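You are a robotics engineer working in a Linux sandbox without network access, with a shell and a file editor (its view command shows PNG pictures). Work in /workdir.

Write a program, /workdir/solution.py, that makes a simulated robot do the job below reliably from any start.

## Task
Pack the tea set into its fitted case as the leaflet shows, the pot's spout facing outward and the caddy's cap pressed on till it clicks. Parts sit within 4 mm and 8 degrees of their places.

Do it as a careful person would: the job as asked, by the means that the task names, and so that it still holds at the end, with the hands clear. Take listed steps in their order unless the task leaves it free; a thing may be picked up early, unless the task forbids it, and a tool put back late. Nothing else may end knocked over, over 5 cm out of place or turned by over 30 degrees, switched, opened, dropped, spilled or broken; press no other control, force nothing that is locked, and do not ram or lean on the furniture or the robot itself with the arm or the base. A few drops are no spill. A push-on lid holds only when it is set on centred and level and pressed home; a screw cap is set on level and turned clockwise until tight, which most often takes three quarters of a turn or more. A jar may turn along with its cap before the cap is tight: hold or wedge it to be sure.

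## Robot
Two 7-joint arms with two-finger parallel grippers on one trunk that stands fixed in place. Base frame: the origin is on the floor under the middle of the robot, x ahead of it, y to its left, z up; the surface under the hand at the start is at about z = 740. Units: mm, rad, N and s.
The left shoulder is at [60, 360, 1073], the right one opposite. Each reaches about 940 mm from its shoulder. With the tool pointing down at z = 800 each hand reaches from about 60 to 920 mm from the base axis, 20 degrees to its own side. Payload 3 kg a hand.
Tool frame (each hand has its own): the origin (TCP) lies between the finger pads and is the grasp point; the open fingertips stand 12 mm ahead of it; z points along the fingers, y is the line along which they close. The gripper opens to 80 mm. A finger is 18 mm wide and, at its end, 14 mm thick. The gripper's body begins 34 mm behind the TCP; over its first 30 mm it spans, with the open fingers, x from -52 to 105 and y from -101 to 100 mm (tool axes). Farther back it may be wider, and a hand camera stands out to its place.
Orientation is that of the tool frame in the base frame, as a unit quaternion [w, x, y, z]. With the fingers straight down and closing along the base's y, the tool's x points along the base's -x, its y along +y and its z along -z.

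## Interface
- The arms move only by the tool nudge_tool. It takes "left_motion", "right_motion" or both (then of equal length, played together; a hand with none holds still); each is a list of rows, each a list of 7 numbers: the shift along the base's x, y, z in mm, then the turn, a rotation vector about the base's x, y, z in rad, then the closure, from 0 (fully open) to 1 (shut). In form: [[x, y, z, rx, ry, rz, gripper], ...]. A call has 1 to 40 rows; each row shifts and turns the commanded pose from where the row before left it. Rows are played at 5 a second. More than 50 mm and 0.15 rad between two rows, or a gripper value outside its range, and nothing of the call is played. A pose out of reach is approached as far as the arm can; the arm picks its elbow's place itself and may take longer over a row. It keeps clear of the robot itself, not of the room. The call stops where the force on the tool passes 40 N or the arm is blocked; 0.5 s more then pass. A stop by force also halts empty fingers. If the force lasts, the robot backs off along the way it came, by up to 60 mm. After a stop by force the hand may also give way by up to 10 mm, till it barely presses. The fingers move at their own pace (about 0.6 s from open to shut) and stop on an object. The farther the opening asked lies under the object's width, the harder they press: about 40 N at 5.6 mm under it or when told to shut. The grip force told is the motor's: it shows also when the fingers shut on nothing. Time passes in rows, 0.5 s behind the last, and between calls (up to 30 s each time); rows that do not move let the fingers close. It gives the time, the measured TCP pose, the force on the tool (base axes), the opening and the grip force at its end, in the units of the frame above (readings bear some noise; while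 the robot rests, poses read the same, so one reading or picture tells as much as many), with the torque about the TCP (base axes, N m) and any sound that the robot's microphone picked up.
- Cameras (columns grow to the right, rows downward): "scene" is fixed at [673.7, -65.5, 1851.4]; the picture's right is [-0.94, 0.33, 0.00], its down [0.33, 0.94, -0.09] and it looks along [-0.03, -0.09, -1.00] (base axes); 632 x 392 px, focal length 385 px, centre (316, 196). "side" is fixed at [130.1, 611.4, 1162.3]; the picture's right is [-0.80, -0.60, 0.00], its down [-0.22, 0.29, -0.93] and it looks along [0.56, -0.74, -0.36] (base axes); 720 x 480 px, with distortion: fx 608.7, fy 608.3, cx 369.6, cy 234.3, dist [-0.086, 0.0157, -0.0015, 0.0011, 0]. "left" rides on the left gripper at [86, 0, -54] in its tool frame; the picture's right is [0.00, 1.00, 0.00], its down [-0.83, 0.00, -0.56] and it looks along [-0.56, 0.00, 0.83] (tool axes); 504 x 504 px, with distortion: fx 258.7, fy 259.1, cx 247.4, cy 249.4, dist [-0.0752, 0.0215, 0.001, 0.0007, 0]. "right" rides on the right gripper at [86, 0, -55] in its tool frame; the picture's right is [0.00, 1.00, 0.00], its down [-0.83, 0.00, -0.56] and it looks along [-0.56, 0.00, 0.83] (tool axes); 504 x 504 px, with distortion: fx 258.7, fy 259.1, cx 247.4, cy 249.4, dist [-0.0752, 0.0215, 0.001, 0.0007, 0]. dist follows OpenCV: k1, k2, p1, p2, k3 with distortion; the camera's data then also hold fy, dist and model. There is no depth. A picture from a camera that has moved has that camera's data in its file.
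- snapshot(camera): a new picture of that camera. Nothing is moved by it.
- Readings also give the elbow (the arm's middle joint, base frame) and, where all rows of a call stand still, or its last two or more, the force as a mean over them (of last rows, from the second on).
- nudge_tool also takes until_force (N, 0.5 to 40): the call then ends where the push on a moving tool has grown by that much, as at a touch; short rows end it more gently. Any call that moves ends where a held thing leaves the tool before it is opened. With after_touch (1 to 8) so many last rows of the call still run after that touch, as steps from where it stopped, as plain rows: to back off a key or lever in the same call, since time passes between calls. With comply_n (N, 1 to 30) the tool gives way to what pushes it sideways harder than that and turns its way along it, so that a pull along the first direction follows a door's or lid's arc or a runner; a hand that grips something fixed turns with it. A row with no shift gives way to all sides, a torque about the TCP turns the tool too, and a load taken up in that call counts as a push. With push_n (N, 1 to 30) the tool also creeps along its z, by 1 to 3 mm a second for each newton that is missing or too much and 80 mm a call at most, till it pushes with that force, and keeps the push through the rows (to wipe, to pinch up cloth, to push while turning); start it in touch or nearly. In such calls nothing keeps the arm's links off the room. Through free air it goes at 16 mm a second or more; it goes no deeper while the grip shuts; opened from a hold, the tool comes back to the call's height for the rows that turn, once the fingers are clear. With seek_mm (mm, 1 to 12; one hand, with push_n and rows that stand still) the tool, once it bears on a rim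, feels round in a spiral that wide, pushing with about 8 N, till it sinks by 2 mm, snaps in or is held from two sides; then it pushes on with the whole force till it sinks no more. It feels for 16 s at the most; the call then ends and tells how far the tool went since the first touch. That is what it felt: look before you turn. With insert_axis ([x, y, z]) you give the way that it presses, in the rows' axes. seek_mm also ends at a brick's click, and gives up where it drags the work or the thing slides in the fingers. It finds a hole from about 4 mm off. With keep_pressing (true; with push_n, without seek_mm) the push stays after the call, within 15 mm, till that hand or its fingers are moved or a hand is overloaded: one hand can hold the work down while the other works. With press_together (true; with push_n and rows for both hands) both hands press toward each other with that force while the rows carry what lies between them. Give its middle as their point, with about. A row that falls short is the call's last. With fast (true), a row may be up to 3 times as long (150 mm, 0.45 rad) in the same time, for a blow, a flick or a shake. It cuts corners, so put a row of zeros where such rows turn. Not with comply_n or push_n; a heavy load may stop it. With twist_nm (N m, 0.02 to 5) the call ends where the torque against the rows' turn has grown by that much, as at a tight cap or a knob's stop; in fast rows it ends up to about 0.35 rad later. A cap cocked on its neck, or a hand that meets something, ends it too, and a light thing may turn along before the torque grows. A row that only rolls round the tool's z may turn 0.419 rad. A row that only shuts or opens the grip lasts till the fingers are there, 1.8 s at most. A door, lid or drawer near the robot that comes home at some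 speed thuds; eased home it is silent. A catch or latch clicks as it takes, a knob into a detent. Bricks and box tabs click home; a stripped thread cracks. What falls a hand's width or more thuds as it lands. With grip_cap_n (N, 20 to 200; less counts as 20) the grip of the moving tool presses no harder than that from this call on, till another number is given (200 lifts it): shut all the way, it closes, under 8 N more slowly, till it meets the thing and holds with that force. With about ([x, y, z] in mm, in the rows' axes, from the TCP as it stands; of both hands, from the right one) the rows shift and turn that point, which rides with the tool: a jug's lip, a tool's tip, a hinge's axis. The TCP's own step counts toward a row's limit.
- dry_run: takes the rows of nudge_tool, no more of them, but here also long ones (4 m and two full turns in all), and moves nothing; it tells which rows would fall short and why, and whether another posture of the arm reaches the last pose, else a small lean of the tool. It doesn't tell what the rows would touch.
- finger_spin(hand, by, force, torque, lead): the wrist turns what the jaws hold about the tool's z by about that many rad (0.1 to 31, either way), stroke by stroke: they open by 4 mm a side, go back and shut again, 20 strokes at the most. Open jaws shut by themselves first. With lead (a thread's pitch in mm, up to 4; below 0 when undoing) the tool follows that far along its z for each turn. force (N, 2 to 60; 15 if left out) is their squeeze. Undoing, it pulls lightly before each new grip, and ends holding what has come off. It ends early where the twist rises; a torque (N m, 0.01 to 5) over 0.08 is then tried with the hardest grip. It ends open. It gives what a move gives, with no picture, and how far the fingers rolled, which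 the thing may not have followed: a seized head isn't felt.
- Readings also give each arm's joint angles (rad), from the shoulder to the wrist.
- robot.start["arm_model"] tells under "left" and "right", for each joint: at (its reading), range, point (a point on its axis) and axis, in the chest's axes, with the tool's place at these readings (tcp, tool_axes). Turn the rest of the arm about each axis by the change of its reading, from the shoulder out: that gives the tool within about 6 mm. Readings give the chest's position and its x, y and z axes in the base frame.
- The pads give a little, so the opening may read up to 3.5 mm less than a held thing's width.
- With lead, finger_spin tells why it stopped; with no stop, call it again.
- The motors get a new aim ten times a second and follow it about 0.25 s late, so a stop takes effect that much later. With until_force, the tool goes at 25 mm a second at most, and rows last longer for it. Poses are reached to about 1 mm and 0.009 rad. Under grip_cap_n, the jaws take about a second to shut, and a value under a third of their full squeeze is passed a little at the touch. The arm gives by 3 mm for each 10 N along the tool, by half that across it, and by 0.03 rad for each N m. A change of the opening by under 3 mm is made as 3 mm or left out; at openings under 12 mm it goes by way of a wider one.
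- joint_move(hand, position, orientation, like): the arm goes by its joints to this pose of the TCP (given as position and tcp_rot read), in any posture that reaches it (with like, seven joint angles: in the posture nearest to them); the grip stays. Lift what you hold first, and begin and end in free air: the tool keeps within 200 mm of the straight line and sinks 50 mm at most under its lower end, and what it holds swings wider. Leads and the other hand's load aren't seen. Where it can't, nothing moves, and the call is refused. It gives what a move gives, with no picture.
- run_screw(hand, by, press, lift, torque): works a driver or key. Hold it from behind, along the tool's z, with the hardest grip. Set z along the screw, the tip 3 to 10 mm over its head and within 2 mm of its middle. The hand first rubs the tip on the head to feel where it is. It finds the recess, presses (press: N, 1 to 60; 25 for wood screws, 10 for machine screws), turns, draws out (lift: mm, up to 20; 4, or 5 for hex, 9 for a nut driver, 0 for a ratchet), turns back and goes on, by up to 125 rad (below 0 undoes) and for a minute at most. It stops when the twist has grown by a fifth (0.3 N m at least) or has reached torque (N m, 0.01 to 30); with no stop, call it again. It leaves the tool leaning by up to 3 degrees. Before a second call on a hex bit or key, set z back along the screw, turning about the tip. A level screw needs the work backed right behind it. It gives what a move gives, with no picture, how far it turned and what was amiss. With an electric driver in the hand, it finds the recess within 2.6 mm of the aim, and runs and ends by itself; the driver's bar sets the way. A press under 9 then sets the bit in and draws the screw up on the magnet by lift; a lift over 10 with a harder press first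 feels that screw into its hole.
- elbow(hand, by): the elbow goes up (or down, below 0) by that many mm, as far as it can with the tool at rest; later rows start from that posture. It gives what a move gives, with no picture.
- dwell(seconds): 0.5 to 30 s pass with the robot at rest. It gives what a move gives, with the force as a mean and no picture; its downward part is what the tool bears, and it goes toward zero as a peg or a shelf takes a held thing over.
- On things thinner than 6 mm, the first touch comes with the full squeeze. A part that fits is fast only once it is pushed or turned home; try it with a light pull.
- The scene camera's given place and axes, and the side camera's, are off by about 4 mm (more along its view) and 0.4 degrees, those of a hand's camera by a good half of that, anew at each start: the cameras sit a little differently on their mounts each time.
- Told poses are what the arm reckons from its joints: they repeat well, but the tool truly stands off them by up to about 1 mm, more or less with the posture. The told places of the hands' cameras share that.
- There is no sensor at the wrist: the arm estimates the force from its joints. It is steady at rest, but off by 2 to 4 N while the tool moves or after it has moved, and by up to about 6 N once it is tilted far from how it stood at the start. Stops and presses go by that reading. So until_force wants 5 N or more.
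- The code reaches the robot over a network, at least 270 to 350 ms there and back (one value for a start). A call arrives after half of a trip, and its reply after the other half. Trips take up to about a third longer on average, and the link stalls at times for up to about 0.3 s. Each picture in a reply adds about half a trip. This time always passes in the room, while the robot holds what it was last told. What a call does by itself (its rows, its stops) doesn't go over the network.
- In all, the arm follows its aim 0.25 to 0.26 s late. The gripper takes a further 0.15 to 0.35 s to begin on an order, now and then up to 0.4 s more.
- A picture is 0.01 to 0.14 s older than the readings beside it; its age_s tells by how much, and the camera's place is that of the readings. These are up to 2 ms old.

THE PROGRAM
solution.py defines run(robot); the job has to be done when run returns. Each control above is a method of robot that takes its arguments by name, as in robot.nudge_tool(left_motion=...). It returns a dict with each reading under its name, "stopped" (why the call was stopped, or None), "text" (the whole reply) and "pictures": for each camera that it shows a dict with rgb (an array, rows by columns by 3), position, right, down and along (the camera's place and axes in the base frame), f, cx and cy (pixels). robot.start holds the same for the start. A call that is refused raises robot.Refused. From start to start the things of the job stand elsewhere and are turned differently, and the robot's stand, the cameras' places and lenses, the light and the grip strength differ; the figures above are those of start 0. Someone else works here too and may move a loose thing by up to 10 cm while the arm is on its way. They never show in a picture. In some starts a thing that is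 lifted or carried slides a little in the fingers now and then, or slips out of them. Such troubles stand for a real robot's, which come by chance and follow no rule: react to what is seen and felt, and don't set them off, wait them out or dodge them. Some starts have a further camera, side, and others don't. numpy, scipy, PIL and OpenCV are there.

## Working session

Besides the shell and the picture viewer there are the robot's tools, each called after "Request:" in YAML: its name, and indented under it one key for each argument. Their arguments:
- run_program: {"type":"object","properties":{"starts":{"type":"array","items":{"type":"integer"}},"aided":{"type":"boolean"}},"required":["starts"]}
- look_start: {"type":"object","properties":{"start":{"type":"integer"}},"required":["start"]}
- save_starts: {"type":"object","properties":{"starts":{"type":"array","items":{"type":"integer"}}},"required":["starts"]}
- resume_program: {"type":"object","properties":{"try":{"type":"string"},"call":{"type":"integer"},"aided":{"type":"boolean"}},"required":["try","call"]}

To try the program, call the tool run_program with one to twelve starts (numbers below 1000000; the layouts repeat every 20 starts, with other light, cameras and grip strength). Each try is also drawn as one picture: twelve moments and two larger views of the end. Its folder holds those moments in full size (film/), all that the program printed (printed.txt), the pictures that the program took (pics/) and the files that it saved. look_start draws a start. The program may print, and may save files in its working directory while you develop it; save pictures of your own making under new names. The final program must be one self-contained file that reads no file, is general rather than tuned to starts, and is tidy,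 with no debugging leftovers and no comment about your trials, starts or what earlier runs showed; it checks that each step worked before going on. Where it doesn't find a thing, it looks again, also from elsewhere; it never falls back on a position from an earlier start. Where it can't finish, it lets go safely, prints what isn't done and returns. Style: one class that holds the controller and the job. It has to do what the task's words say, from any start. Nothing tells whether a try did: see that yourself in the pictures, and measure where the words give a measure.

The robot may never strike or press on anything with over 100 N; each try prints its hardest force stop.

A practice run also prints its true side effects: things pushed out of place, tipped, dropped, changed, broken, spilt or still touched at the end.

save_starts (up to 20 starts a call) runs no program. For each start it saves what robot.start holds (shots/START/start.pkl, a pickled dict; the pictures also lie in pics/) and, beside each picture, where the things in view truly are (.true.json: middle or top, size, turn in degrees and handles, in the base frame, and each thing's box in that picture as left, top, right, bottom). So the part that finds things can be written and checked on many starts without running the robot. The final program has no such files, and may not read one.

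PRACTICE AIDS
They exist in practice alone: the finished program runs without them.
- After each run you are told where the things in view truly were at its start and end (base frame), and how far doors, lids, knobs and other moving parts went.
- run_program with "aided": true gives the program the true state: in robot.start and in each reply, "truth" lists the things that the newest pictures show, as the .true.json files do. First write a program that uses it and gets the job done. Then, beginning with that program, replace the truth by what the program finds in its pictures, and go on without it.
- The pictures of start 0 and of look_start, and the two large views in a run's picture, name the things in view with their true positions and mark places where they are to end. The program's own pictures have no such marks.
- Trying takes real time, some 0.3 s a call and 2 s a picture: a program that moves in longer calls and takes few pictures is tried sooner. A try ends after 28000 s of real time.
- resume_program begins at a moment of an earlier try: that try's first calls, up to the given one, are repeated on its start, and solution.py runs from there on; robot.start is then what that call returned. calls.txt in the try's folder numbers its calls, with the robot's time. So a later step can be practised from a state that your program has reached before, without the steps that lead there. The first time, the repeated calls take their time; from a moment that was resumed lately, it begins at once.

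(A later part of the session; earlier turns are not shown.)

```bash
cd /workdir && ls && wc -l src/* && cat build.sh && ls runs runs/008_start11 && cat runs/008_start11/log.txt | cut -c1-220 | head -150
```

```text
build.sh
dev
pics
runs
shots
solution.py
src
start0
view
   59 src/dev.py
  173 src/p1.py
  145 src/p2.py
  183 src/p3.py
  322 src/p4.py
  203 src/p5.py
  474 src/p6.py
 1559 total
#!/bin/sh
cd /workdir; cat src/p[1-6].py > solution.py
[ "$1" = dev ] && cat src/dev.py >> solution.py
python3 -c "import solution" && rm -f log.txt; wc -l solution.py
runs:
002_start11
003_start11
004_start11
005_start11
006_start24
006_start25
006_start26
006_start27
006_start28
006_start29
006_start30
006_start34
007_start0
008_start11
008_start3

runs/008_start11:
calls.txt
film
film.png
log.txt
pics
printed.txt
shots.pkl
solution.py
  95.1 found cup0.75 cup0.75 cup0.77 cup0.76 jug0.82 lid0.85 pot0.69 cap0.83 cad0.81 sau0.78 sau0.81 sau0.78 sau0.84 sie0.83 bru0.83 inf0.65 ton0.80 missing []
 119.5 plan 0 caddy right direct c1.4 pitch 0 deep 4 open 60 head 51 60 call 67
 124.6   study #29 [ 670.2 -424.6  750.7] t0.0 y12 s0.85 | truth d[0.2 0.4 1.7] t0 y-90.0
 124.6 plan 0 caddy right direct c1.4 pitch 0 deep 4 open 60 head 57 60 call 70
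 132.6   study #30 [ 670.1 -424.6  751.4] t0.0 y13 s0.83 | truth d[0.  0.4 2.4] t0 y-90.0
 138.7   study #31 [ 669.8 -424.   751.3] t0.1 y13 s0.85 | truth d[-0.2  1.   2.3] t0 y-90.0
 150.6   load #32 [ 0.1  0.4 -0.4  0.1 -0.3  0.1] e0.90 gap 42.9 err [ -0.3  -0.5 -40.8  -0.4   0.6   0.1]
 150.6   case #32 True [ 0.5  0.2  0.8  0.  -0.1  0.1]
 153.2   load #33 [ 0.   0.1 -0.1  0.  -0.1  0. ] e0.90 gap 42.9 err [  0.    0.  -31.3  -0.1  -0.1   0.2]
 153.2   case #33 True [-0.1  0.1  0.1  0.  -0.1 -0. ]
 155.4    stop 86 right stopped in row 19 (right hand): the force on the tool changed by as much as was asked; the commanded pose now lies on the row's line, as far along as the tool got [626.3, -149.5, 804.7] [-0.1, -0.
 160.0   release [ 0.5  0.  -0.6  0.2  0.2 -0.1] [-0.1, -0.6, 1.1] call 86
 166.9   case #34 True [-0.3 -0.5 -0.1 -0.1 -0.   0. ]
 166.9 PACKED 1 caddy [ 52.9 -99.6 -27.9] t1.0 y15 | truth d[-0.4  0.6  2.7] t0 y-88.0 cpu 26
 166.9 plan 1 jug right direct c0.9 pitch 0 deep 4 open 66 head 102 90 call 92
 172.0   study #35 [ 678.8 -242.7  751.1] t0.0 y-77 s0.79 | truth d[-0.2  0.3  2.1] t0 y-77.0
 172.0 plan 1 jug right direct c0.9 pitch 0 deep 4 open 66 head 103 90 call 95
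 180.1   study #36 [ 678.8 -243.1  752.1] t0.0 y-77 s0.67 | truth d[-0.2 -0.   3.1] t0 y-77.0
 185.4   study #37 [ 678.7 -243.1  752.3] t0.0 y-78 s0.79 | truth d[-0.3 -0.   3.3] t0 y-77.0
 198.3   load #38 [ 0.6  0.4 -0.5  0.1  0.3 -0.3] e0.88 gap 48.8 err [ -0.8  -0.3 -42.1   0.2  -0.2  -0.2]
 198.3   case #38 True [-0.2  0.1  0.3  0.1 -0.   0.1]
 200.9   load #39 [ 0.4  0.1 -0.2 -0.   0.2 -0.4] e0.88 gap 48.8 err [ -0.5   0.3 -30.8   0.2  -0.1  -0.2]
 200.9   case #39 True [ 0.   0.2  0.1  0.1 -0.  -0. ]
 203.1    stop 111 right stopped in row 18 (right hand): the force on the tool changed by as much as was asked; the commanded pose now lies on the row's line, as far along as the tool got [625.2, -76.3, 817.8] [-0.8, -1.
 207.6   release [-0.2  0.1 -0.  -0.2  0.2  0.3] [-0.8, -1.3, 0.7] call 111
 215.3   case #40 True [-0.1 -0.1 -0.1 -0.  -0.  -0. ]
 215.3 PACKED 2 jug [ 51.7 -28.1 -27. ] t0.8 y-90 | truth d[-0.7 -0.9  3.6] t0 y-91.0 cpu 28
 222.6 plan 2 pot left direct c3.3 pitch 0 deep 0 open 75 head 77 -90 call 118
 228.6   study #41 [684.8 183.2 750.9] t0.0 y-105 s0.73 | truth d[-0.2 -0.8  1.9] t0 y75.0
 228.6 plan 2 pot left direct c3.2 pitch 0 deep 0 open 75 head 75 -90 call 121
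 236.2   study #42 [684.8 183.3 750.6] t0.0 y-105 s0.72 | truth d[-0.2 -0.7  1.6] t0 y75.0
 241.7   study #43 [684.4 183.6 750.5] t0.1 y-103 s0.65 | truth d[-0.6 -0.4  1.5] t0 y75.0
 254.3   load #44 [ 0.3  0.5 -0.1  0.2  0.4 -0.3] e0.81 gap 58.5 err [ -0.3  -0.2 -40.6  -0.6   0.1  -0.4]
 254.3   case #44 True [ 0.3  0.4 -0.4  0.   0.1 -0.1]
 256.9   load #45 [ 0.1  0.   0.   0.1  0.2 -0.3] e0.82 gap 58.5 err [  0.1   0.7 -31.3  -0.3  -0.1  -0.2]
 256.9   case #45 True [-0.1 -0.2 -0.   0.   0.1 -0. ]
 259.2    stop 136 left stopped in row 18 (left hand): the force on the tool changed by as much as was asked; the commanded pose now lies on the row's line, as far along as the tool got [625.2, 25.2, 808.5] [0.3, 0.9, 2.
 263.7   release [ 0.6 -0.8 -1.3 -0.3  0.3 -0.1] [0.3, 0.9, 2.0] call 136
 270.6   case #46 True [-0.1  0.1 -0.1  0.   0.   0. ]
 270.6 PACKED 3 pot [ 52.4  75.7 -27.2] t0.9 y90 | truth d[0.4 1.5 2.6] t0 y-91.0 cpu 30
 278.9 plan 3 sieve right direct c2.2 pitch 0 deep 4 open 70 head 46 45 call 143
 292.5   study #47 [ 584.8 -424.9  751.3] t0.0 y2 s0.84 | truth d[-0.2  0.1  2.3] t0 y-90.0
 292.5 plan 3 sieve right direct c2.2 pitch 0 deep 4 open 70 head 47 45 call 148
 301.4   study #48 [ 584.5 -425.   752.3] t0.0 y3 s0.89 | truth d[-0.5 -0.   3.3] t0 y-90.0
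 306.6   study #49 [ 584.6 -424.7  751.9] t0.0 y2 s0.88 | truth d[-0.4  0.3  2.9] t0 y-90.0
 317.1   load #50 [-0.   0.3 -0.   0.3 -0.   0. ] e0.85 gap 53.3 err [  0.7  -0.7 -26.3  -0.5  -0.1   0.1]
 317.1   case #50 True [-0.2 -0.3  0.6 -0.1 -0.1  0.1]
 319.5   load #51 [ 0.   0.  -0.   0.2  0.   0. ] e0.87 gap 53.3 err [ -0.3  -0.1 -18.    0.1  -0.2   0.2]
 319.5   case #51 True [ 0.2  0.1  0.1 -0.  -0.1 -0. ]
 321.9    stop 163 right stopped in row 11 (right hand): the force on the tool changed by as much as was asked; the commanded pose now lies on the row's line, as far along as the tool got [626.0, -76.4, 830.1] [0.2, -0.8
 324.9   release [ 0.3  0.3 -0.  -0.2 -0.2 -0.2] [0.2, -0.8, 0.8] call 163
 331.9   case #52 True [ 0.  -0.4 -0.3 -0.   0.   0. ]
 331.9 PACKED 4 sieve [ 51.8 -27.5  18.2] t0.4 y-0 | truth d[-0.2 -0.8  3.7] t0 y-93.0 cpu 33
 339.4 plan 4 infuser left direct c3.7 pitch 0 deep 0 open 57 head -77 -105 call 170
 345.1   study #53 [699.2 303.2 750.6] t0.0 y-4 s0.66 | truth d[0.2 0.2 1.7] t0 y175.0
 345.1 plan 4 infuser left direct c3.7 pitch 0 deep 0 open 57 head -79 -105 call 173
 353.9   study #54 [699.4 303.3 751.1] t0.0 y-3 s0.70 | truth d[0.4 0.3 2.2] t0 y175.0
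 359.2   study #55 [699.5 303.4 750.6] t0.0 y-1 s0.72 | truth d[0.5 0.4 1.8] t0 y175.0
 369.2   load #56 [ 0.1  0.6 -0.1  0.1 -0.1  0. ] e0.80 gap 40.0 err [  0.2  -0.6 -43.5  -0.2  -0.3   0.3]
 369.2   case #56 True [ 0.2  0.6 -0.6  0.2  0.  -0.1]
 371.8   load #57 [ 0.1  0.2 -0.1  0.   0.1 -0. ] e0.82 gap 40.0 err [ -0.4   0.9 -33.6   0.1   0.2   0.3]
 371.8   case #57 True [-0.1 -0.2 -0.3  0.   0.  -0. ]
 373.8   load #58 [ 0.1  0.  -0.  -0.   0.  -0. ] e0.82 gap 40.0 err [  0.2  -0.3 -33.9  -0.1  -0.2   0.7]
 373.8   case #58 True [-0.  -0.   0.1  0.   0.   0. ]
 375.9    stop 190 left stopped in row 20 (left hand): the force on the tool changed by as much as was asked; the commanded pose now lies on the row's line, as far along as the tool got [625.6, 25.6, 825.5] [1.6, 0.0, 0.
 380.8   release [ 0.7 -0.6 -0.6 -0.1 -0.2 -0.1] [1.6, 0.0, 0.5] call 190
 387.8   case #59 True [-0.1  0.2  0.   0.   0.   0. ]
 387.8 PACKED 5 infuser [52.5 74.9 -5.2] t0.9 y-29 | truth d[-0.   0.3  2.7] t0 y149.0 cpu 37
 387.8 plan 5 lid left direct c1.7 pitch 0 deep 0 open 29 head -73 -75 call 196
 394.4   study #60 [578.1 149.7 750.6] t0.0 y2 s0.78 | truth d[ 0.1 -0.3  1.7] t0 y-90.0
 394.4 plan 5 lid left direct c1.7 pitch 0 deep 0 open 29 head -73 -75 call 200
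 403.1   study #61 [578.2 149.8 750.8] t0.0 y2 s0.75 | truth d[ 0.2 -0.2  1.9] t0 y-90.0
 408.3   study #62 [578.3 150.1 751.1] t0.0 y2 s0.70 | truth d[0.3 0.1 2.2] t0 y-90.0
 417.2   load #63 [ 0.1  0.3 -0.   0.  -0.  -0. ] e0.78 gap 11.5 err [ -0.3  -0.8 -20.7   0.   -0.1   0.3]
 417.2   case #63 True [-0.   0.1 -0.2 -0.1  0.  -0. ]
 419.8   load #64 [ 0.   0.3 -0.   0.  -0.   0. ] e0.78 gap 11.5 err [ -0.2  -0.3 -11.7   0.   -0.1   0.2]
 419.8   case #64 True [-0.1 -0.1  0.4 -0.   0.  -0. ]
 422.0    stop 215 left stopped in row 8 (left hand): the force on the tool changed by as much as was asked; the commanded pose now lies on the row's line, as far along as the tool got [626.6, 24.4, 840.7] [-1.4, 1.5, 0.
 424.4   release [ 0.9 -0.5 -0.3 -0.1  0.2 -0.1] [-1.4, 1.5, 0.9] call 215
 431.3   case #65 True [-0.1  0.1 -0.3 -0.   0.   0. ]
 431.3 PACKED 6 lid [53.6 74.9 25.8] t0.2 y0 | truth d[-0.2  0.1  2.4] t0 y-91.0 cpu 40
 437.9 plan 6 cap right direct c4.4 pitch 0 deep 0 open 61 head 58 60 call 222
 452.2   study #66 [ 663.5 -327.4  753.2] t5.4 y-3 s0.85 
 452.2 plan 6 cap right direct c4.6 pitch 0 deep 0 open 61 head 61 60 call 227
 460.0   study #67 [ 663.6 -327.2  751.8] t0.0 y61 s0.81 
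 465.4   study #68 [ 663.6 -326.8  751.8] t0.0 y70 s0.82 
 474.7   load #69 [ 0.1  0.2 -0.1  0.   0.1 -0. ] e0.92 gap 44.0 err [  0.8  -0.1 -26.4  -0.3  -0.6   0.3]
 474.7   case #69 True [ 0.2 -0.2  0.8 -0.1 -0.   0.1]
 477.1   load #70 [ 0.1  0.1 -0.1  0.   0.1 -0. ] e0.93 gap 44.0 err [ -0.1   0.1 -17.3  -0.2  -0.2   0.4]
 477.1   case #70 True [ 0.1  0.  -0.2  0.  -0.1 -0. ]
 482.1    stop 243 right None [627.5, -147.3, 821.6] [-5.4, -2.9, 26.0] gap 44.0 ['heard: snap']
 486.1   release [ 0.4  1.2 -0.8 -0.3 -0.4  0.1] [-5.4, -2.9, 26.0] call 243
 494.1   case #71 True [ 0.2 -0.3 -0.2 -0.1  0.   0.1]
 494.1 PACKED 7 cap [  52.2 -100.6   21.3] t1.2 y60  cpu 41
 508.3 plan 7 cup left direct c2.6 pitch 0 deep 0 open 66 head -74 -75 call 250
 513.9   study #72 [574.8 240.4 750.7] t0.0 y5 s0.73 | truth d[-0.2  0.4  1.7] t0 y-90.0
 513.9 plan 7 cup left direct c2.7 pitch 0 deep 0 open 66 head -70 -75 call 253
 523.4   study #73 [575.2 240.2 750.9] t0.0 y0 s0.74 | truth d[0.2 0.2 1.9] t0 y-90.0
 528.6   study #74 [575.3 239.9 750.5] t0.0 y5 s0.80 | truth d[ 0.3 -0.1  1.5] t0 y-90.0
 537.7   load #75 [-0.1  0.4 -0.   0.1  0.2  0. ] e0.80 gap 48.1 err [ -1.4   0.2 -41.2  -0.4  -0.2   0.5]
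 537.7   case #75 True [-0.1  0.2 -0.3  0.1  0.1 -0. ]
 540.4   load #76 [ 0.2  0.1 -0.1  0.   0.1  0. ] e0.81 gap 48.1 err [ -0.3  -0.1 -31.    0.1  -0.3   0.4]
 540.4   case #76 True [-0.1 -0.1 -0.2  0.1  0.  -0. ]
 542.5    stop 268 left stopped in row 18 (left hand): the force on the tool changed by as much as was asked; the commanded pose now lies on the row's line, as far along as the tool got [553.3, 51.7, 801.8] [0.5, 1.3, 2.
 547.0   release [-0.1 -1.2 -1.1  0.2  0.1 -0.7] [0.5, 1.3, 2.1] call 268
 554.4   case #77 True [-0.2  0.  -0.  -0.  -0.  -0. ]
 554.4 PACKED 8 cup [-20.1 101.4 -27.7] t1.3 y0 | truth d[-0.7 -0.2  1.8] t0 y-89.0 cpu 53
 566.4 plan 8 cup right direct c2.6 pitch 0 deep 0 open 66 head 73 75 call 275
 571.9   study #78 [ 579.8 -254.9  751. ] t0.0 y-108 s0.70 | truth d[-0.2  0.1  2. ] t0 y-90.0
 571.9 plan 8 cup right direct c2.6 pitch 0 deep 0 open 66 head 72 75 call 278
 581.6   study #79 [ 579.7 -255.1  751.5] t0.0 y-114 s0.76 | truth d[-0.3 -0.1  2.5] t0 y-90.0
 586.8   study #80 [ 579.7 -254.7  751.5] t0.0 y-124 s0.80 | truth d[-0.3  0.3  2.5] t0 y-90.0
 599.2   load #81 [ 0.   0.3 -0.1  0.1 -0.1  0. ] e0.84 gap 48.5 err [  1.1  -0.3 -40.8  -0.1   0.   -0. ]
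 599.2   case #81 True [ 0.1  0.   1.4 -0.  -0.   0.1]
 601.6   load #82 [ 0.1 -0.  -0.   0.  -0.   0. ] e0.83 gap 48.5 err [  0.3   0.  -30.6  -0.1   0.    0.1]
 601.6   case #82 True [ 0.1 -0.  -0.4 -0.  -0.   0. ]
 608.4   release [ 0.8 -0.1 -0.9 -0.2  0.2 -0. ] [-0.7, -2.7, 5.0] call 294
 616.1   case #83 True [ 0.1 -0.1  0.1  0.  -0.   0. ]
 616.1 PACKED 9 cup [-18.6  35.4 -27.6] t0.5 y-105 | truth d[-0.2 -0.8  3.1] t0 y-81.0 cpu 61
 616.1 plan 9 cup right direct c3.4 pitch 0 deep 0 open 66 head 62 75 call 300
 623.2   study #84 [ 584.8 -339.8  751. ] t0.0 y-1 s0.71 | truth d[-0.2  0.2  2. ] t0 y-90.0
 623.2 plan 9 cup right direct c3.3 pitch 0 deep 0 open 66 head 74 75 call 303
 632.1   study #85 [ 584.7 -339.9  751.5] t0.0 y1 s0.76 | truth d[-0.3  0.1  2.5] t0 y-90.0
 637.3   study #86 [ 584.7 -339.9  751.6] t0.0 y9 s0.80 | truth d[-0.3  0.1  2.6] t0 y-90.0
 650.7   load #87 [-0.3  0.  -0.1  0.1  0.   0.1] e0.81 gap 48.1 err [  0.3  -1.3 -42.6   0.1  -0.2  -0.1]
 650.7   case #87 True [-0.3 -0.2  0.2 -0.  -0.1 -0. ]
 653.3   load #88 [ 0.2 -0.  -0.1  0.1  0.   0.1] e0.80 gap 48.1 err [ -0.1   0.3 -31.9   0.2   0.2   0.4]
 653.3   case #88 True [-0.1  0.2 -0.1 -0.  -0.  -0. ]
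 655.5    stop 319 right stopped in row 17 (right hand): the force on the tool changed by as much as was asked; the commanded pose now lies on the row's line, as far along as the tool got [552.9, 50.9, 812.7] [0.9, -1.3,
 659.8   release [-0.   0.1  1.9  0.   0.3  0.2] [0.9, -1.3, 1.1] call 319
 666.8   case #89 True [ 0.1 -0.2 -0.   0.  -0.1  0. ]
 666.8 PACKED 10 cup [-20.3 101.5 -18.2] t0.4 y-0 | truth d[-0.   0.3  2.4] t0 y-91.0 cpu 66
 674.5 plan 10 cup left direct c3.4 pitch 0 deep 0 open 66 head -59 -60 call 326
 679.7   study #90 [613.1 342.4 750.6] t0.0 y3 s0.70 | truth d[0.1 0.4 1.6] t0 y-5.0
 679.7 plan 10 cup left direct c3.4 pitch 0 deep 0 open 66 head -57 -60 call 329
 687.9   study #91 [613.1 342.3 750.7] t0.0 y6 s0.70 | truth d[0.1 0.3 1.7] t0 y-5.0
 693.5   study #92 [613.4 342.2 750.5] t0.0 y7 s0.78 | truth d[0.4 0.2 1.5] t0 y-5.0
 706.3   load #93 [-0.2  0.4  0.1  0.   0.4  0. ] e0.73 gap 48.5 err [ -1.2  -0.1 -42.1   0.1  -0.3   0.7]
 706.3   case #93 True [ 0.1  0.7 -1.3 -0.   0.1 -0.1]
 708.9   load #94 [0.2 0.1 0.1 0.  0.3 0.1] e0.71 gap 48.5 err [ -0.3   0.2 -31.2  -0.7  -0.3   0.7]
 708.9   case #94 True [-0.   0.1 -0.  -0.   0.   0. ]
 710.9   load #95 [ 0.1  0.1 -0.  -0.   0.1  0.1] e0.74 gap 48.5 err [  0.1   0.1 -32.9  -0.2   0.1   0.3]
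 710.9   case #95 True [ 0.3 -0.3  0.2  0.   0.  -0. ]
 713.4    stop 347 left stopped in row 16 (left hand): the force on the tool changed by as much as was asked; the commanded pose now lies on the row's line, as far along as the tool got [554.8, -14.7, 813.2] [0.7, 1.8, 2
 719.7   load #96 [ 0.4  0.   0.  -0.   0.7  0.1] e0.73 gap 48.5 err [  0.2   0.1 -30.   -0.3  -0.5  -0.1]
 719.7   case #96 True [-0.2  0.2  0.  -0.   0.   0. ]
 721.7    stop 351 left stopped in row 17 (left hand): the force on the tool changed by as much as was asked; the commanded pose now lies on the row's line, as far along as the tool got [555.1, -14.5, 813.1] [0.5, 0.2, 2
 726.0   release [ 1.3 -0.7  0.9  0.   0.   0.2] [0.5, 0.2, 2.3] call 351
 733.0   case #97 True [ 0.1 -0.1 -0.2 -0.   0.  -0. ]
 733.0 PACKED 11 cup [-18.7  34.9 -18.5] t1.6 y1 | truth d[-0.3 -0.2  0.9] t0 y-9.0 cpu 70
```

```bash
cd /workdir && cat src/p6*.py
```

```text
# ---------------------------------------------------------------- the job

# Camera places (offset from the case's top for the left hand, tilt, heading) for the first looks at the case.
CASE_LOOKS = [((-60, 0, 230), 15, 0), ((-150, 0, 170), 40, 0), ((-30, 110, 180), 30, -80), ((-70, -90, 180), 30, 45)]
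# Camera offsets (x, y) for the left hand's half of the table, and others for looking again.
SURVEYS = [[(-10, 230), (-10, 430), (-110, 430), (-110, 230), (-210, 230), (-210, 430)],
           [(-260, 80), (-120, 80), (20, 140), (40, 330), (30, 520), (-150, 560), (-160, 330), (-290, 330)]]
LOOKOUTS = [((450, -60, 1140), 0), ((430, -220, 1170), 20), ((380, 60, 1200), 0)]
SURVEY_HEIGHT = 235.0
PARKING = np.array([400.0, 440.0, 1080.0])
TOUCH = 7.0
SQUEEZE = 40.0
CAP_PRESS = 32.0
ATTEMPTS = 9


class TeaSetPacker:
    """Moves the two hands, keeps track of where everything is and packs the parts one by one."""

    def __init__(self, robot):
        self.robot, self.reading = robot, robot.start
        self.aim = {hand: self.tool(hand) for hand in SIDES}
        self.opening = dict.fromkeys(SIDES, FULL_GAP)
        self.mount = {hand: inverse(self.tool(hand)) @ camera_pose(robot.start['pictures'][hand]) for hand in SIDES}
        self.mount_error = {hand: pose() for hand in SIDES}
        self.foam = dict.fromkeys(SIDES, USUAL_FOAM)
        self.bench, self.loose, self.packed, self.load = None, [], [], None

    # -- moving

    def tool(self, hand):
        w, x, y, z = self.reading[f'{hand}_tcp_rot']
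        return pose(self.reading[f'{hand}_position'], Rotation.from_quat([x, y, z, w]).as_matrix())

    def gap(self, hand):
        return self.reading[f'{hand}_finger_gap']

    def rows(self, hand, poses):
        closure = float(np.clip(1 - self.opening[hand] / FULL_GAP, 0, 1))
        return [[*twist_between(a, b).tolist(), closure] for a, b in zip([self.aim[hand]] + poses, poses)]

    def play(self, hand, poses, **options):
        """Moves the hand through the poses and tells whether it got to the last one unhindered."""
        for first in range(0, len(poses), 40):
            stretch, start = poses[first:first + 40], self.aim[hand]
            self.reading = self.robot.nudge_tool(**{f'{hand}_motion': self.rows(hand, stretch)}, **options)
            self.aim[hand] = stretch[-1]
            miss = twist_between(self.tool(hand), stretch[-1])
            if self.reading['stopped'] or np.linalg.norm(miss[:3]) > 5 or np.linalg.norm(miss[3:]) > 0.04:
                line = [tool for a, b in zip([start] + stretch, stretch) for tool in [a] + path(hand, a, b, 0.5)]
                nearest = min(line, key=lambda tool: np.linalg.norm(twist_between(tool, self.tool(hand)) * [1, 1, 1, 99, 99, 99]))
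                on_line = 'until_force' in options and np.linalg.norm(twist_between(nearest, self.tool(hand))) < 2.5
                self.aim[hand] = nearest if on_line else self.tool(hand)
                return False
        return True

    def slide(self, hand, target, stride, **options):
        """Moves the hand in a straight line and lets it settle."""
        return self.play(hand, path(hand, self.aim[hand], target, stride) + [target] * 2, **options)

    def feel(self, hand, target, stride=4):
        """Moves the hand slowly in a straight line and tells whether it got there without a touch."""
        return self.slide(hand, target, stride, until_force=TOUCH)

    def boxes(self, hand):
        """Boxes round the hand and what it holds."""
        boxes = hand_boxes(*sorted([self.gap(hand), self.opening[hand] or self.gap(hand)]))
        if self.load and self.load.hand == hand:
            corners = carry(self.load.grip, SHAPES[self.load.kind].corners)
            boxes = np.concatenate([boxes, [[corners.min(0), corners.max(0)]]])
        return boxes

    def travel(self, hand, target):
        """Moves the hand over everything to the target; near the table it comes down by feel."""
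        poses = [self.aim[hand]]
        if self.bench:
            poses = route(hand, self.aim[hand], target, self.boxes(hand), self.cloud(), self.bench, 30 if self.load else 45)
        low = self.bench is not None and target[2, 3] < min(poses[-1][2, 3] - 1, self.bench.case[2, 3] + 100)
        if low:
            arrived = self.play(hand, poses + poses[-1:]) and self.feel(hand, target, 5)
        else:
            arrived = self.play(hand, poses + path(hand, poses[-1], target, 30) + [target] * 2)
        self.check_load()
        if not arrived:
            raise RuntimeError(f'the {hand} hand was held up on its way')

    def reaches(self, hand, targets):
        poses = []
        for target in targets:
            poses += path(hand, (poses or [self.aim[hand]])[-1], target, 400, 1.0)
        return 'fall short' not in self.robot.dry_run(**{f'{hand}_motion': self.rows(hand, poses)})['text']

    def set_fingers(self, hand, opening):
        self.opening[hand] = opening
        self.play(hand, [self.aim[hand]], grip_cap_n=SQUEEZE)

    def park(self, hand):
        parking = pose(PARKING * [1, SIDES[hand], 1], DOWN)
        if np.linalg.norm(twist_between(self.aim[hand], parking)) > 3:
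            self.travel(hand, parking)

    def take_over(self, hand):
        """Gets the other hand out of this one's way."""
        self.park(next(other for other in SIDES if other != hand))

    # -- looking

    def view_of(self, hand, picture):
        camera = camera_pose(picture)
        return make_view(picture, camera @ inverse(self.mount[hand]), camera @ self.mount_error[hand], self.gap(hand),
                         self.foam[hand])

    def picture(self, hand):
        return self.robot.snapshot(camera=hand)['pictures'][hand]

    def look(self, hand):
        return self.view_of(hand, self.picture(hand))

    def pictures_from(self, hand, stations):
        """Pictures from those of the (camera place, tilt, heading) that the hand can reach."""
        self.take_over(hand)
        for camera, tilt, heading in stations:
            tool = looking(np.array(camera, float), tilt, heading, self.mount[hand])
            clear = not self.bench or clearance(tool, self.boxes(hand), self.cloud()) > 15
            if clear and self.reaches(hand, [tool]):
                self.travel(hand, tool)
                yield self.picture(hand)

    def cloud(self, without=None):
        return obstacles(self.bench, [part for part in self.packed + self.loose if part is not without])

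    def blockers(self, without=None):
        others = [part for part in self.packed + self.loose if part is not without]
        return [(SHAPES[part.kind], part.frame) for part in others] + [(CASE, self.bench.case)]

    def find_case(self):
        for picture in self.pictures_from('right', [(camera, 22, heading) for camera, heading in LOOKOUTS]):
            view = self.view_of('right', picture)
            case = spot_case(view)
            if case is not None and support(CASE, case, [view]).edges > 0.45:
                return case, view
        raise RuntimeError('the case was not found')

    def calibrate_on(self, hand, case):
        """Learns how the hand's camera sits and how it shows the foam; gives the case's pose and the views."""
        side = SIDES[hand]
        pictures = list(self.pictures_from(hand, [(case[:3, 3] + np.array(offset) * [1, side, 1], tilt, heading * side)
                                                  for offset, tilt, heading in CASE_LOOKS]))
        views = [self.view_of(hand, picture) for picture in pictures]
        case, self.mount_error[hand] = calibrate(views, case)
        if len(views) < 2 or support(CASE, case, views).edges < 0.45:
            raise RuntimeError(f'the {hand} camera does not show the case')
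        self.foam[hand] = np.median(np.vstack([tints_of(view, CASE, case, (), 200)[0] + view.foam for view in views]), 0)
        return case, [self.view_of(hand, picture) for picture in pictures]

    def survey(self, hand, offsets):
        stations = [(self.bench.case[:3, 3] + (x, y * SIDES[hand], SURVEY_HEIGHT), 23, 0) for x, y in offsets]
        return [self.view_of(hand, picture) for picture in self.pictures_from(hand, stations)]

    def missing(self):
        kinds = [step.kind for step in STEPS[len(self.packed):]]
        for part in self.loose + ([self.load] if self.load else []):
            kinds.remove(part.kind)
        return kinds

    def search_table(self, views):
        spots = spots_round(self.bench, self.bench.tray[:2, 3] - (35, 0), (306, 612))
        self.loose += search(self.missing(), views, spots, self.packed + self.loose, self.bench)

    def take_stock(self):
        """Finds the case, the tray, the leaflet and the parts."""
        case, lookout = self.find_case()
        views = []
        for hand in ('right', 'left'):
            case, close = self.calibrate_on(hand, case)
            self.bench = self.bench or find_bench(case, close + [lookout])
            views += self.survey(hand, SURVEYS[0])
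        self.bench = find_bench(case, close + views + [lookout])
        self.search_table(views)

    def find_missing(self, near=None):
        """Looks for the parts whose places are not known: near a point first, then all over the table."""
        if near is not None and self.missing():
            hand = min(SIDES, key=lambda side: np.linalg.norm(from_shoulder(side, near)))
            top = np.r_[near[:2], self.bench.case[2, 3] + SURVEY_HEIGHT]
            stations = [(top + (x, y, 0), 20, 0) for x, y in ((-150, 0), (-60, 75), (-60, -75))]
            views = [self.view_of(hand, picture) for picture in self.pictures_from(hand, stations)]
            if views:
                self.track_case(views)
                found = search(self.missing(), views, spots_round(self.bench, near[:2], (162, 162)),
                               self.packed + self.loose, self.bench)
                self.loose += [part for part in found if part.support.score > 0.48]
        for offsets in SURVEYS:
            if self.missing():
                self.search_table([view for hand in SIDES for view in self.survey(hand, offsets)])

    def track_case(self, views):
        """Brings the case's pose, and with it those of the packed parts, up to date."""
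        old = self.bench.case
        blockers = self.blockers()[:-1]
        if self.load:
            blockers.append((SHAPES[self.load.kind], views[0].tool @ self.load.grip))
        for reaches in ((5, 4, 2, 1.5), (30, 24, 18, 12, 8, 6, 4, 2, 1.5)):
            case = fit(CASE, old, views, (reaches[0], reaches[0], 1, 0.1, 0.1, reaches[0] / 2), reaches, blockers)
            seen = support(CASE, case, views, blockers)
            if seen.seen < 150:
                return False
            if seen.edges > 0.45:
                self.move_case(case)
                return True
        return False

    def move_case(self, case):
        for part in self.packed:
            part.frame = case @ inverse(self.bench.case) @ part.frame
        self.bench.case = case

    def lose(self, part, trouble):
        """Forgets where a part is, looks for it anew and gives up the present attempt."""
        self.loose = [other for other in self.loose if other is not part]
        self.last_seen = middle_of(part)
        raise RuntimeError(f'the {part.kind} {trouble}')

    def study(self, part, views, thoroughly=False):
        """Brings a loose part's pose up to date, and makes sure that the newest view shows it there."""
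        blockers = self.blockers(part)
        fitted = refine(part.kind, part.frame, views, blockers, self.bench)
        if thoroughly:
            fitted = polish(fitted, views, blockers, self.bench)
        seen = support(SHAPES[part.kind], fitted.frame, views[-1:], blockers)
        if seen.score < 0.33:
            self.lose(part, 'is not where it was')
        part.frame = fitted.frame

    def check_neighbours(self, part, view):
        for other in self.loose:
            if other is not part and np.linalg.norm(middle_of(other) - middle_of(part)) < 200:
                blockers = self.blockers(other)
                if support(SHAPES[other.kind], other.frame, [view], blockers).seen > 4 * SHAPES[other.kind].radius:
                    if refine(other.kind, other.frame, [view], blockers, self.bench).support.score < 0.25:
                        self.lose(other, 'is not where it was')

    # -- picking up

    def goal(self):
        """Where the next part belongs."""
        step = STEPS[len(self.packed)]
        if step.onto is None:
            return self.bench.case @ step.frame
        below = self.packed[step.onto].frame
        return pose(carry(below, step.frame[:3, 3]), self.bench.case[:3, :3])

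    def plans_for(self, part):
        """Ways to take the part to its place or, failing that, to stand it on a free spot."""
        part.frame = levelled(part)
        cloud, goal = self.cloud(part), self.goal()
        picks = sorted(pick_options(part, cloud, self.bench), key=lambda pick: pick.cost)
        straight = [pick for pick in picks if abs(pick.grip.pitch) <= 20]
        found = plans(straight, lambda grip: [(each, 0) for each in spins(part.kind, goal)], cloud, self.bench)
        spots = free_spots(part, goal, cloud, self.bench)
        for tilt in KINDS[part.kind].rests:
            if not found and 0 <= tilt < tilt_of(part.frame) + 10:
                found = plans(picks[:16], lambda grip: set_down_goals(part.kind, spots, tilt, grip), cloud, self.bench)
                for plan in found:
                    plan.cost, plan.direct = plan.cost + 8 + tilt / 10, False
        for plan in found:
            plan.part = part
        return found

    def choose(self, parts, hands=tuple(SIDES)):
        """The best plan that an arm can carry out, for any of the parts."""
        options = [plan for part in parts for plan in self.plans_for(part) if plan.hand in hands]
        for plan in sorted(options, key=lambda each: each.cost)[:60:2]:
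            self.take_over(plan.hand)
            if self.reaches(plan.hand, [raised(plan.pick, 90), plan.pick, raised(plan.pick, 90),
                                        raised(plan.place, 80), plan.place]):
                return plan
        raise RuntimeError(f'no way was found to move the {STEPS[len(self.packed)].kind}')

    def pick_up(self, plan):
        """Looks closely at the plan's part, takes it and gives the plan that was followed."""
        hand, part = plan.hand, plan.part
        self.opening[hand] = FULL_GAP
        self.travel(hand, raised(plan.pick, 100))
        views = [self.look(hand)]
        self.check_neighbours(part, views[0])
        self.study(part, views, thoroughly=True)
        plan = self.choose([part], [hand])
        self.opening[hand] = plan.opening
        top = carry(part.frame, SHAPES[part.kind].corners)[:, 2].max()
        self.travel(hand, raised(plan.pick, max(top + 2 * FINGERTIP - plan.pick[2, 3], 30)))
        views.append(self.look(hand))
        self.study(part, views)
        target = part.frame @ plan.grip.tool
        self.feel(hand, raised(target, self.aim[hand][2, 3] - target[2, 3]))
        if not self.feel(hand, target, 3) and self.tool(hand)[2, 3] > target[2, 3] + 2:
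            self.lose(part, 'could not be reached round')
        view = self.look(hand)
        self.study(part, [view])
        grip = inverse(view.tool) @ part.frame
        if np.linalg.norm(carry(grip, plan.grip.tool[:3, 3])) > 5:
            raise RuntimeError(f'the {part.kind} has shifted between the fingers')
        self.set_fingers(hand, 0)
        self.play(hand, [self.aim[hand]] * 2)
        if not -5 < self.gap(hand) - plan.grip.width < 2.5:
            self.set_fingers(hand, plan.opening)
            self.lose(part, 'was not gripped')
        self.loose = [other for other in self.loose if other is not part]
        self.load = Record(kind=part.kind, hand=hand, grip=squared(grip, plan.grip.tool), gap=self.gap(hand))
        self.slide(hand, raised(self.aim[hand], 24), 8)
        self.check_load()
        return plan

    def check_load(self):
        """Gives up the present attempt if the part has left the fingers."""
        load = self.load
        if load and self.gap(load.hand) < 0.6 * load.gap:
            self.load = None
            self.lose(Record(kind=load.kind, frame=self.tool(load.hand) @ load.grip), 'slipped out of the fingers')

    def track_load(self, view):
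        """Brings the held part's pose in the hand up to date."""
        load, shape = self.load, SHAPES[self.load.kind]

        def fitted(twist, spread):
            start = view.tool @ twisted(pose(), twist) @ load.grip
            frame = fit(shape, start, [view], spread, (7, 5, 3, 2, 1.5, 1.5), axes=view.tool[:3, :3])
            return support(shape, frame, [view]).edges, frame

        score, frame = fitted(np.zeros(6), (1.5, 0.3, 0.4, 0.2, 0.4, 1))
        for x, z, pitch in product((0, -5, 5), (0, 5), (0, -0.2, 0.2)):
            other = fitted(np.array([x, 0, z, 0, pitch, 0]), (5, 0.5, 4, 1, 8, 3))
            if other[0] > score + 0.06:
                score, frame = other
            if score > GOOD_SUPPORT:
                break
        if score < 0.3:
            raise RuntimeError(f'the {load.kind} does not sit in the fingers as it should')
        load.grip = inverse(view.tool) @ frame

    # -- putting down

    def tool_for(self, goal):
        """The tool pose nearest to the present one that brings the held part to the goal."""
        tools = [each @ inverse(self.load.grip) for each in spins(self.load.kind, goal, ROUND)]
        return max(tools, key=lambda tool: np.sum(tool[:3, :3] * self.aim[self.load.hand][:3, :3]))

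    def let_go(self, play):
        """Opens the fingers a little, lifts the hand off the part and gives the part."""
        load, hand = self.load, self.load.hand
        part = Record(kind=load.kind, frame=self.tool(hand) @ load.grip)
        self.set_fingers(hand, max(self.gap(hand) + play, 13))
        self.load = None
        self.play(hand, [self.aim[hand]])
        self.feel(hand, raised(self.aim[hand], 32), 5)
        return part

    def set_down(self, goal, place):
        """Stands the held part on a free spot."""
        hand = self.load.hand
        self.travel(hand, raised(place, 20))
        self.track_load(self.look(hand))
        target = self.tool_for(goal)
        self.feel(hand, raised(target, 10))
        self.feel(hand, raised(target, -3), 1.5)
        self.loose.append(self.let_go(12))

    def line_up(self, height):
        """Brings the held part to a height over its place, by sight; gives the tool pose that seats it."""
        hand = self.load.hand
        for _ in range(5):
            view = self.look(hand)
            self.track_load(view)
            if not self.track_case([view]):
                raise RuntimeError('the case is not where it was')
            seat = self.tool_for(self.goal())
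            error = twist_between(view.tool, raised(seat, height))
            if np.linalg.norm(error[:2]) < 0.7 and abs(error[2]) < 3 and np.linalg.norm(error[3:]) < 0.015:
                break
            self.feel(hand, twisted(self.aim[hand], error), 3)
        return twisted(self.aim[hand], twist_between(view.tool, seat))

    def insert(self, plan):
        """Lowers the held part into its place and lets go of it."""
        hand, step = plan.hand, STEPS[len(self.packed)]
        self.travel(hand, raised(plan.place, step.depth + 14))
        for shift in ((0, 0), (0, 0), (1, 0), (-1, 0), (0, 1), (0, -1)):
            seat = pose((*shift, 0)) @ self.line_up(step.depth + 4)
            drop, cost = letting_go(self.tool_for(self.goal()), self.load.gap + 1, self.cloud(), self.bench)
            if cost == np.inf:
                raise RuntimeError(f'the {step.kind} has slid too far to be put in')
            self.feel(hand, raised(seat, step.depth + 1.5), 1.5)
            self.feel(hand, raised(seat, drop or -4), 2)
            self.check_load()
            left = self.tool(hand)[2, 3] - seat[2, 3]
            if left < drop + 2.5 or step.kind == 'cap' and left < step.depth - 4:
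                break
            self.slide(hand, raised(seat, step.depth + 4), 6)
        else:
            raise RuntimeError(f'the {step.kind} does not go into its place')
        if step.kind == 'cap':
            self.press_home(hand, seat)
        return self.let_go(RELEASE)

    def press_home(self, hand, seat):
        self.slide(hand, raised(seat, -12), 1, until_force=CAP_PRESS)
        self.clicked = 'click' in self.reading['text'].lower()

    def accept(self, hand, part):
        """Counts a part that was let go as packed if it is seen to sit in its place."""
        self.loose.append(part)
        self.opening[hand] = FULL_GAP
        self.slide(hand, raised(self.aim[hand], 45), 15)
        view = self.look(hand)
        self.track_case([view])
        shape, goal, blockers = SHAPES[part.kind], self.goal(), self.blockers(part)
        goal = max(spins(part.kind, goal, ROUND), key=lambda each: np.sum(each[:3, :3] * part.frame[:3, :3]))
        part.frame = fit(shape, goal, [view], (2, 2, 2, 2, 2, 4), (5, 4, 3, 2, 1.5, 1.5), blockers)
        error = twist_between(raised(goal, shape.middle[2]), part.frame @ pose(shape.middle[2] * Z))
        if support(shape, part.frame, [view], blockers).edges < 0.35:
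            self.lose(part, 'is not seen in its place')
        if np.linalg.norm(error[:3]) > 3.5 or np.degrees(np.linalg.norm(error[3:])) > 7:
            raise RuntimeError(f'the {part.kind} does not sit right')
        self.packed.append(self.loose.pop())

    # -- the job

    def free_the_hands(self):
        """Stands a part that is still held on a free spot."""
        if self.load:
            load, hand = self.load, self.load.hand
            self.slide(hand, raised(self.aim[hand], 30), 8)
            self.check_load()
            part = Record(kind=load.kind, frame=self.tool(hand) @ load.grip)
            cloud, tool = self.cloud(), inverse(load.grip)
            spots = free_spots(part, self.goal(), cloud, self.bench)
            held = Record(hand=hand, pick=self.aim[hand], cost=0, grip=Record(tool=tool, width=load.gap, azimuth=0))
            for plan in plans([held], lambda grip: set_down_goals(load.kind, spots, 0, grip), cloud, self.bench):
                if self.reaches(hand, [raised(plan.place, 80), plan.place]):
                    return self.set_down(plan.goal, plan.place)

    def pack_next(self):
        """One attempt at the next step of the leaflet."""
        kind = STEPS[len(self.packed)].kind
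        self.free_the_hands()
        if self.last_seen is not None or kind in self.missing():
            near, self.last_seen = self.last_seen, None
            self.find_missing(near)
        plan = self.pick_up(self.choose([part for part in self.loose if part.kind == kind]))
        if plan.direct:
            self.accept(plan.hand, self.insert(plan))
        else:
            self.set_down(plan.goal, plan.place)

    def run(self):
        self.last_seen = None
        self.take_stock()
        attempts = 0
        while len(self.packed) < len(STEPS) and attempts < ATTEMPTS:
            count = len(self.packed)
            try:
                self.pack_next()
            except RuntimeError as trouble:
                print(f'Trying again: {trouble}.')
            attempts = attempts + 1 if len(self.packed) == count else 0
        self.free_the_hands()
        for hand in SIDES:
            self.park(hand)
        left = [step.kind for step in STEPS[len(self.packed):]]
        print(f'Not packed: {", ".join(left)}.' if left else 'The tea set is packed.')


def run(robot):
    TeaSetPacker(robot).run()
```

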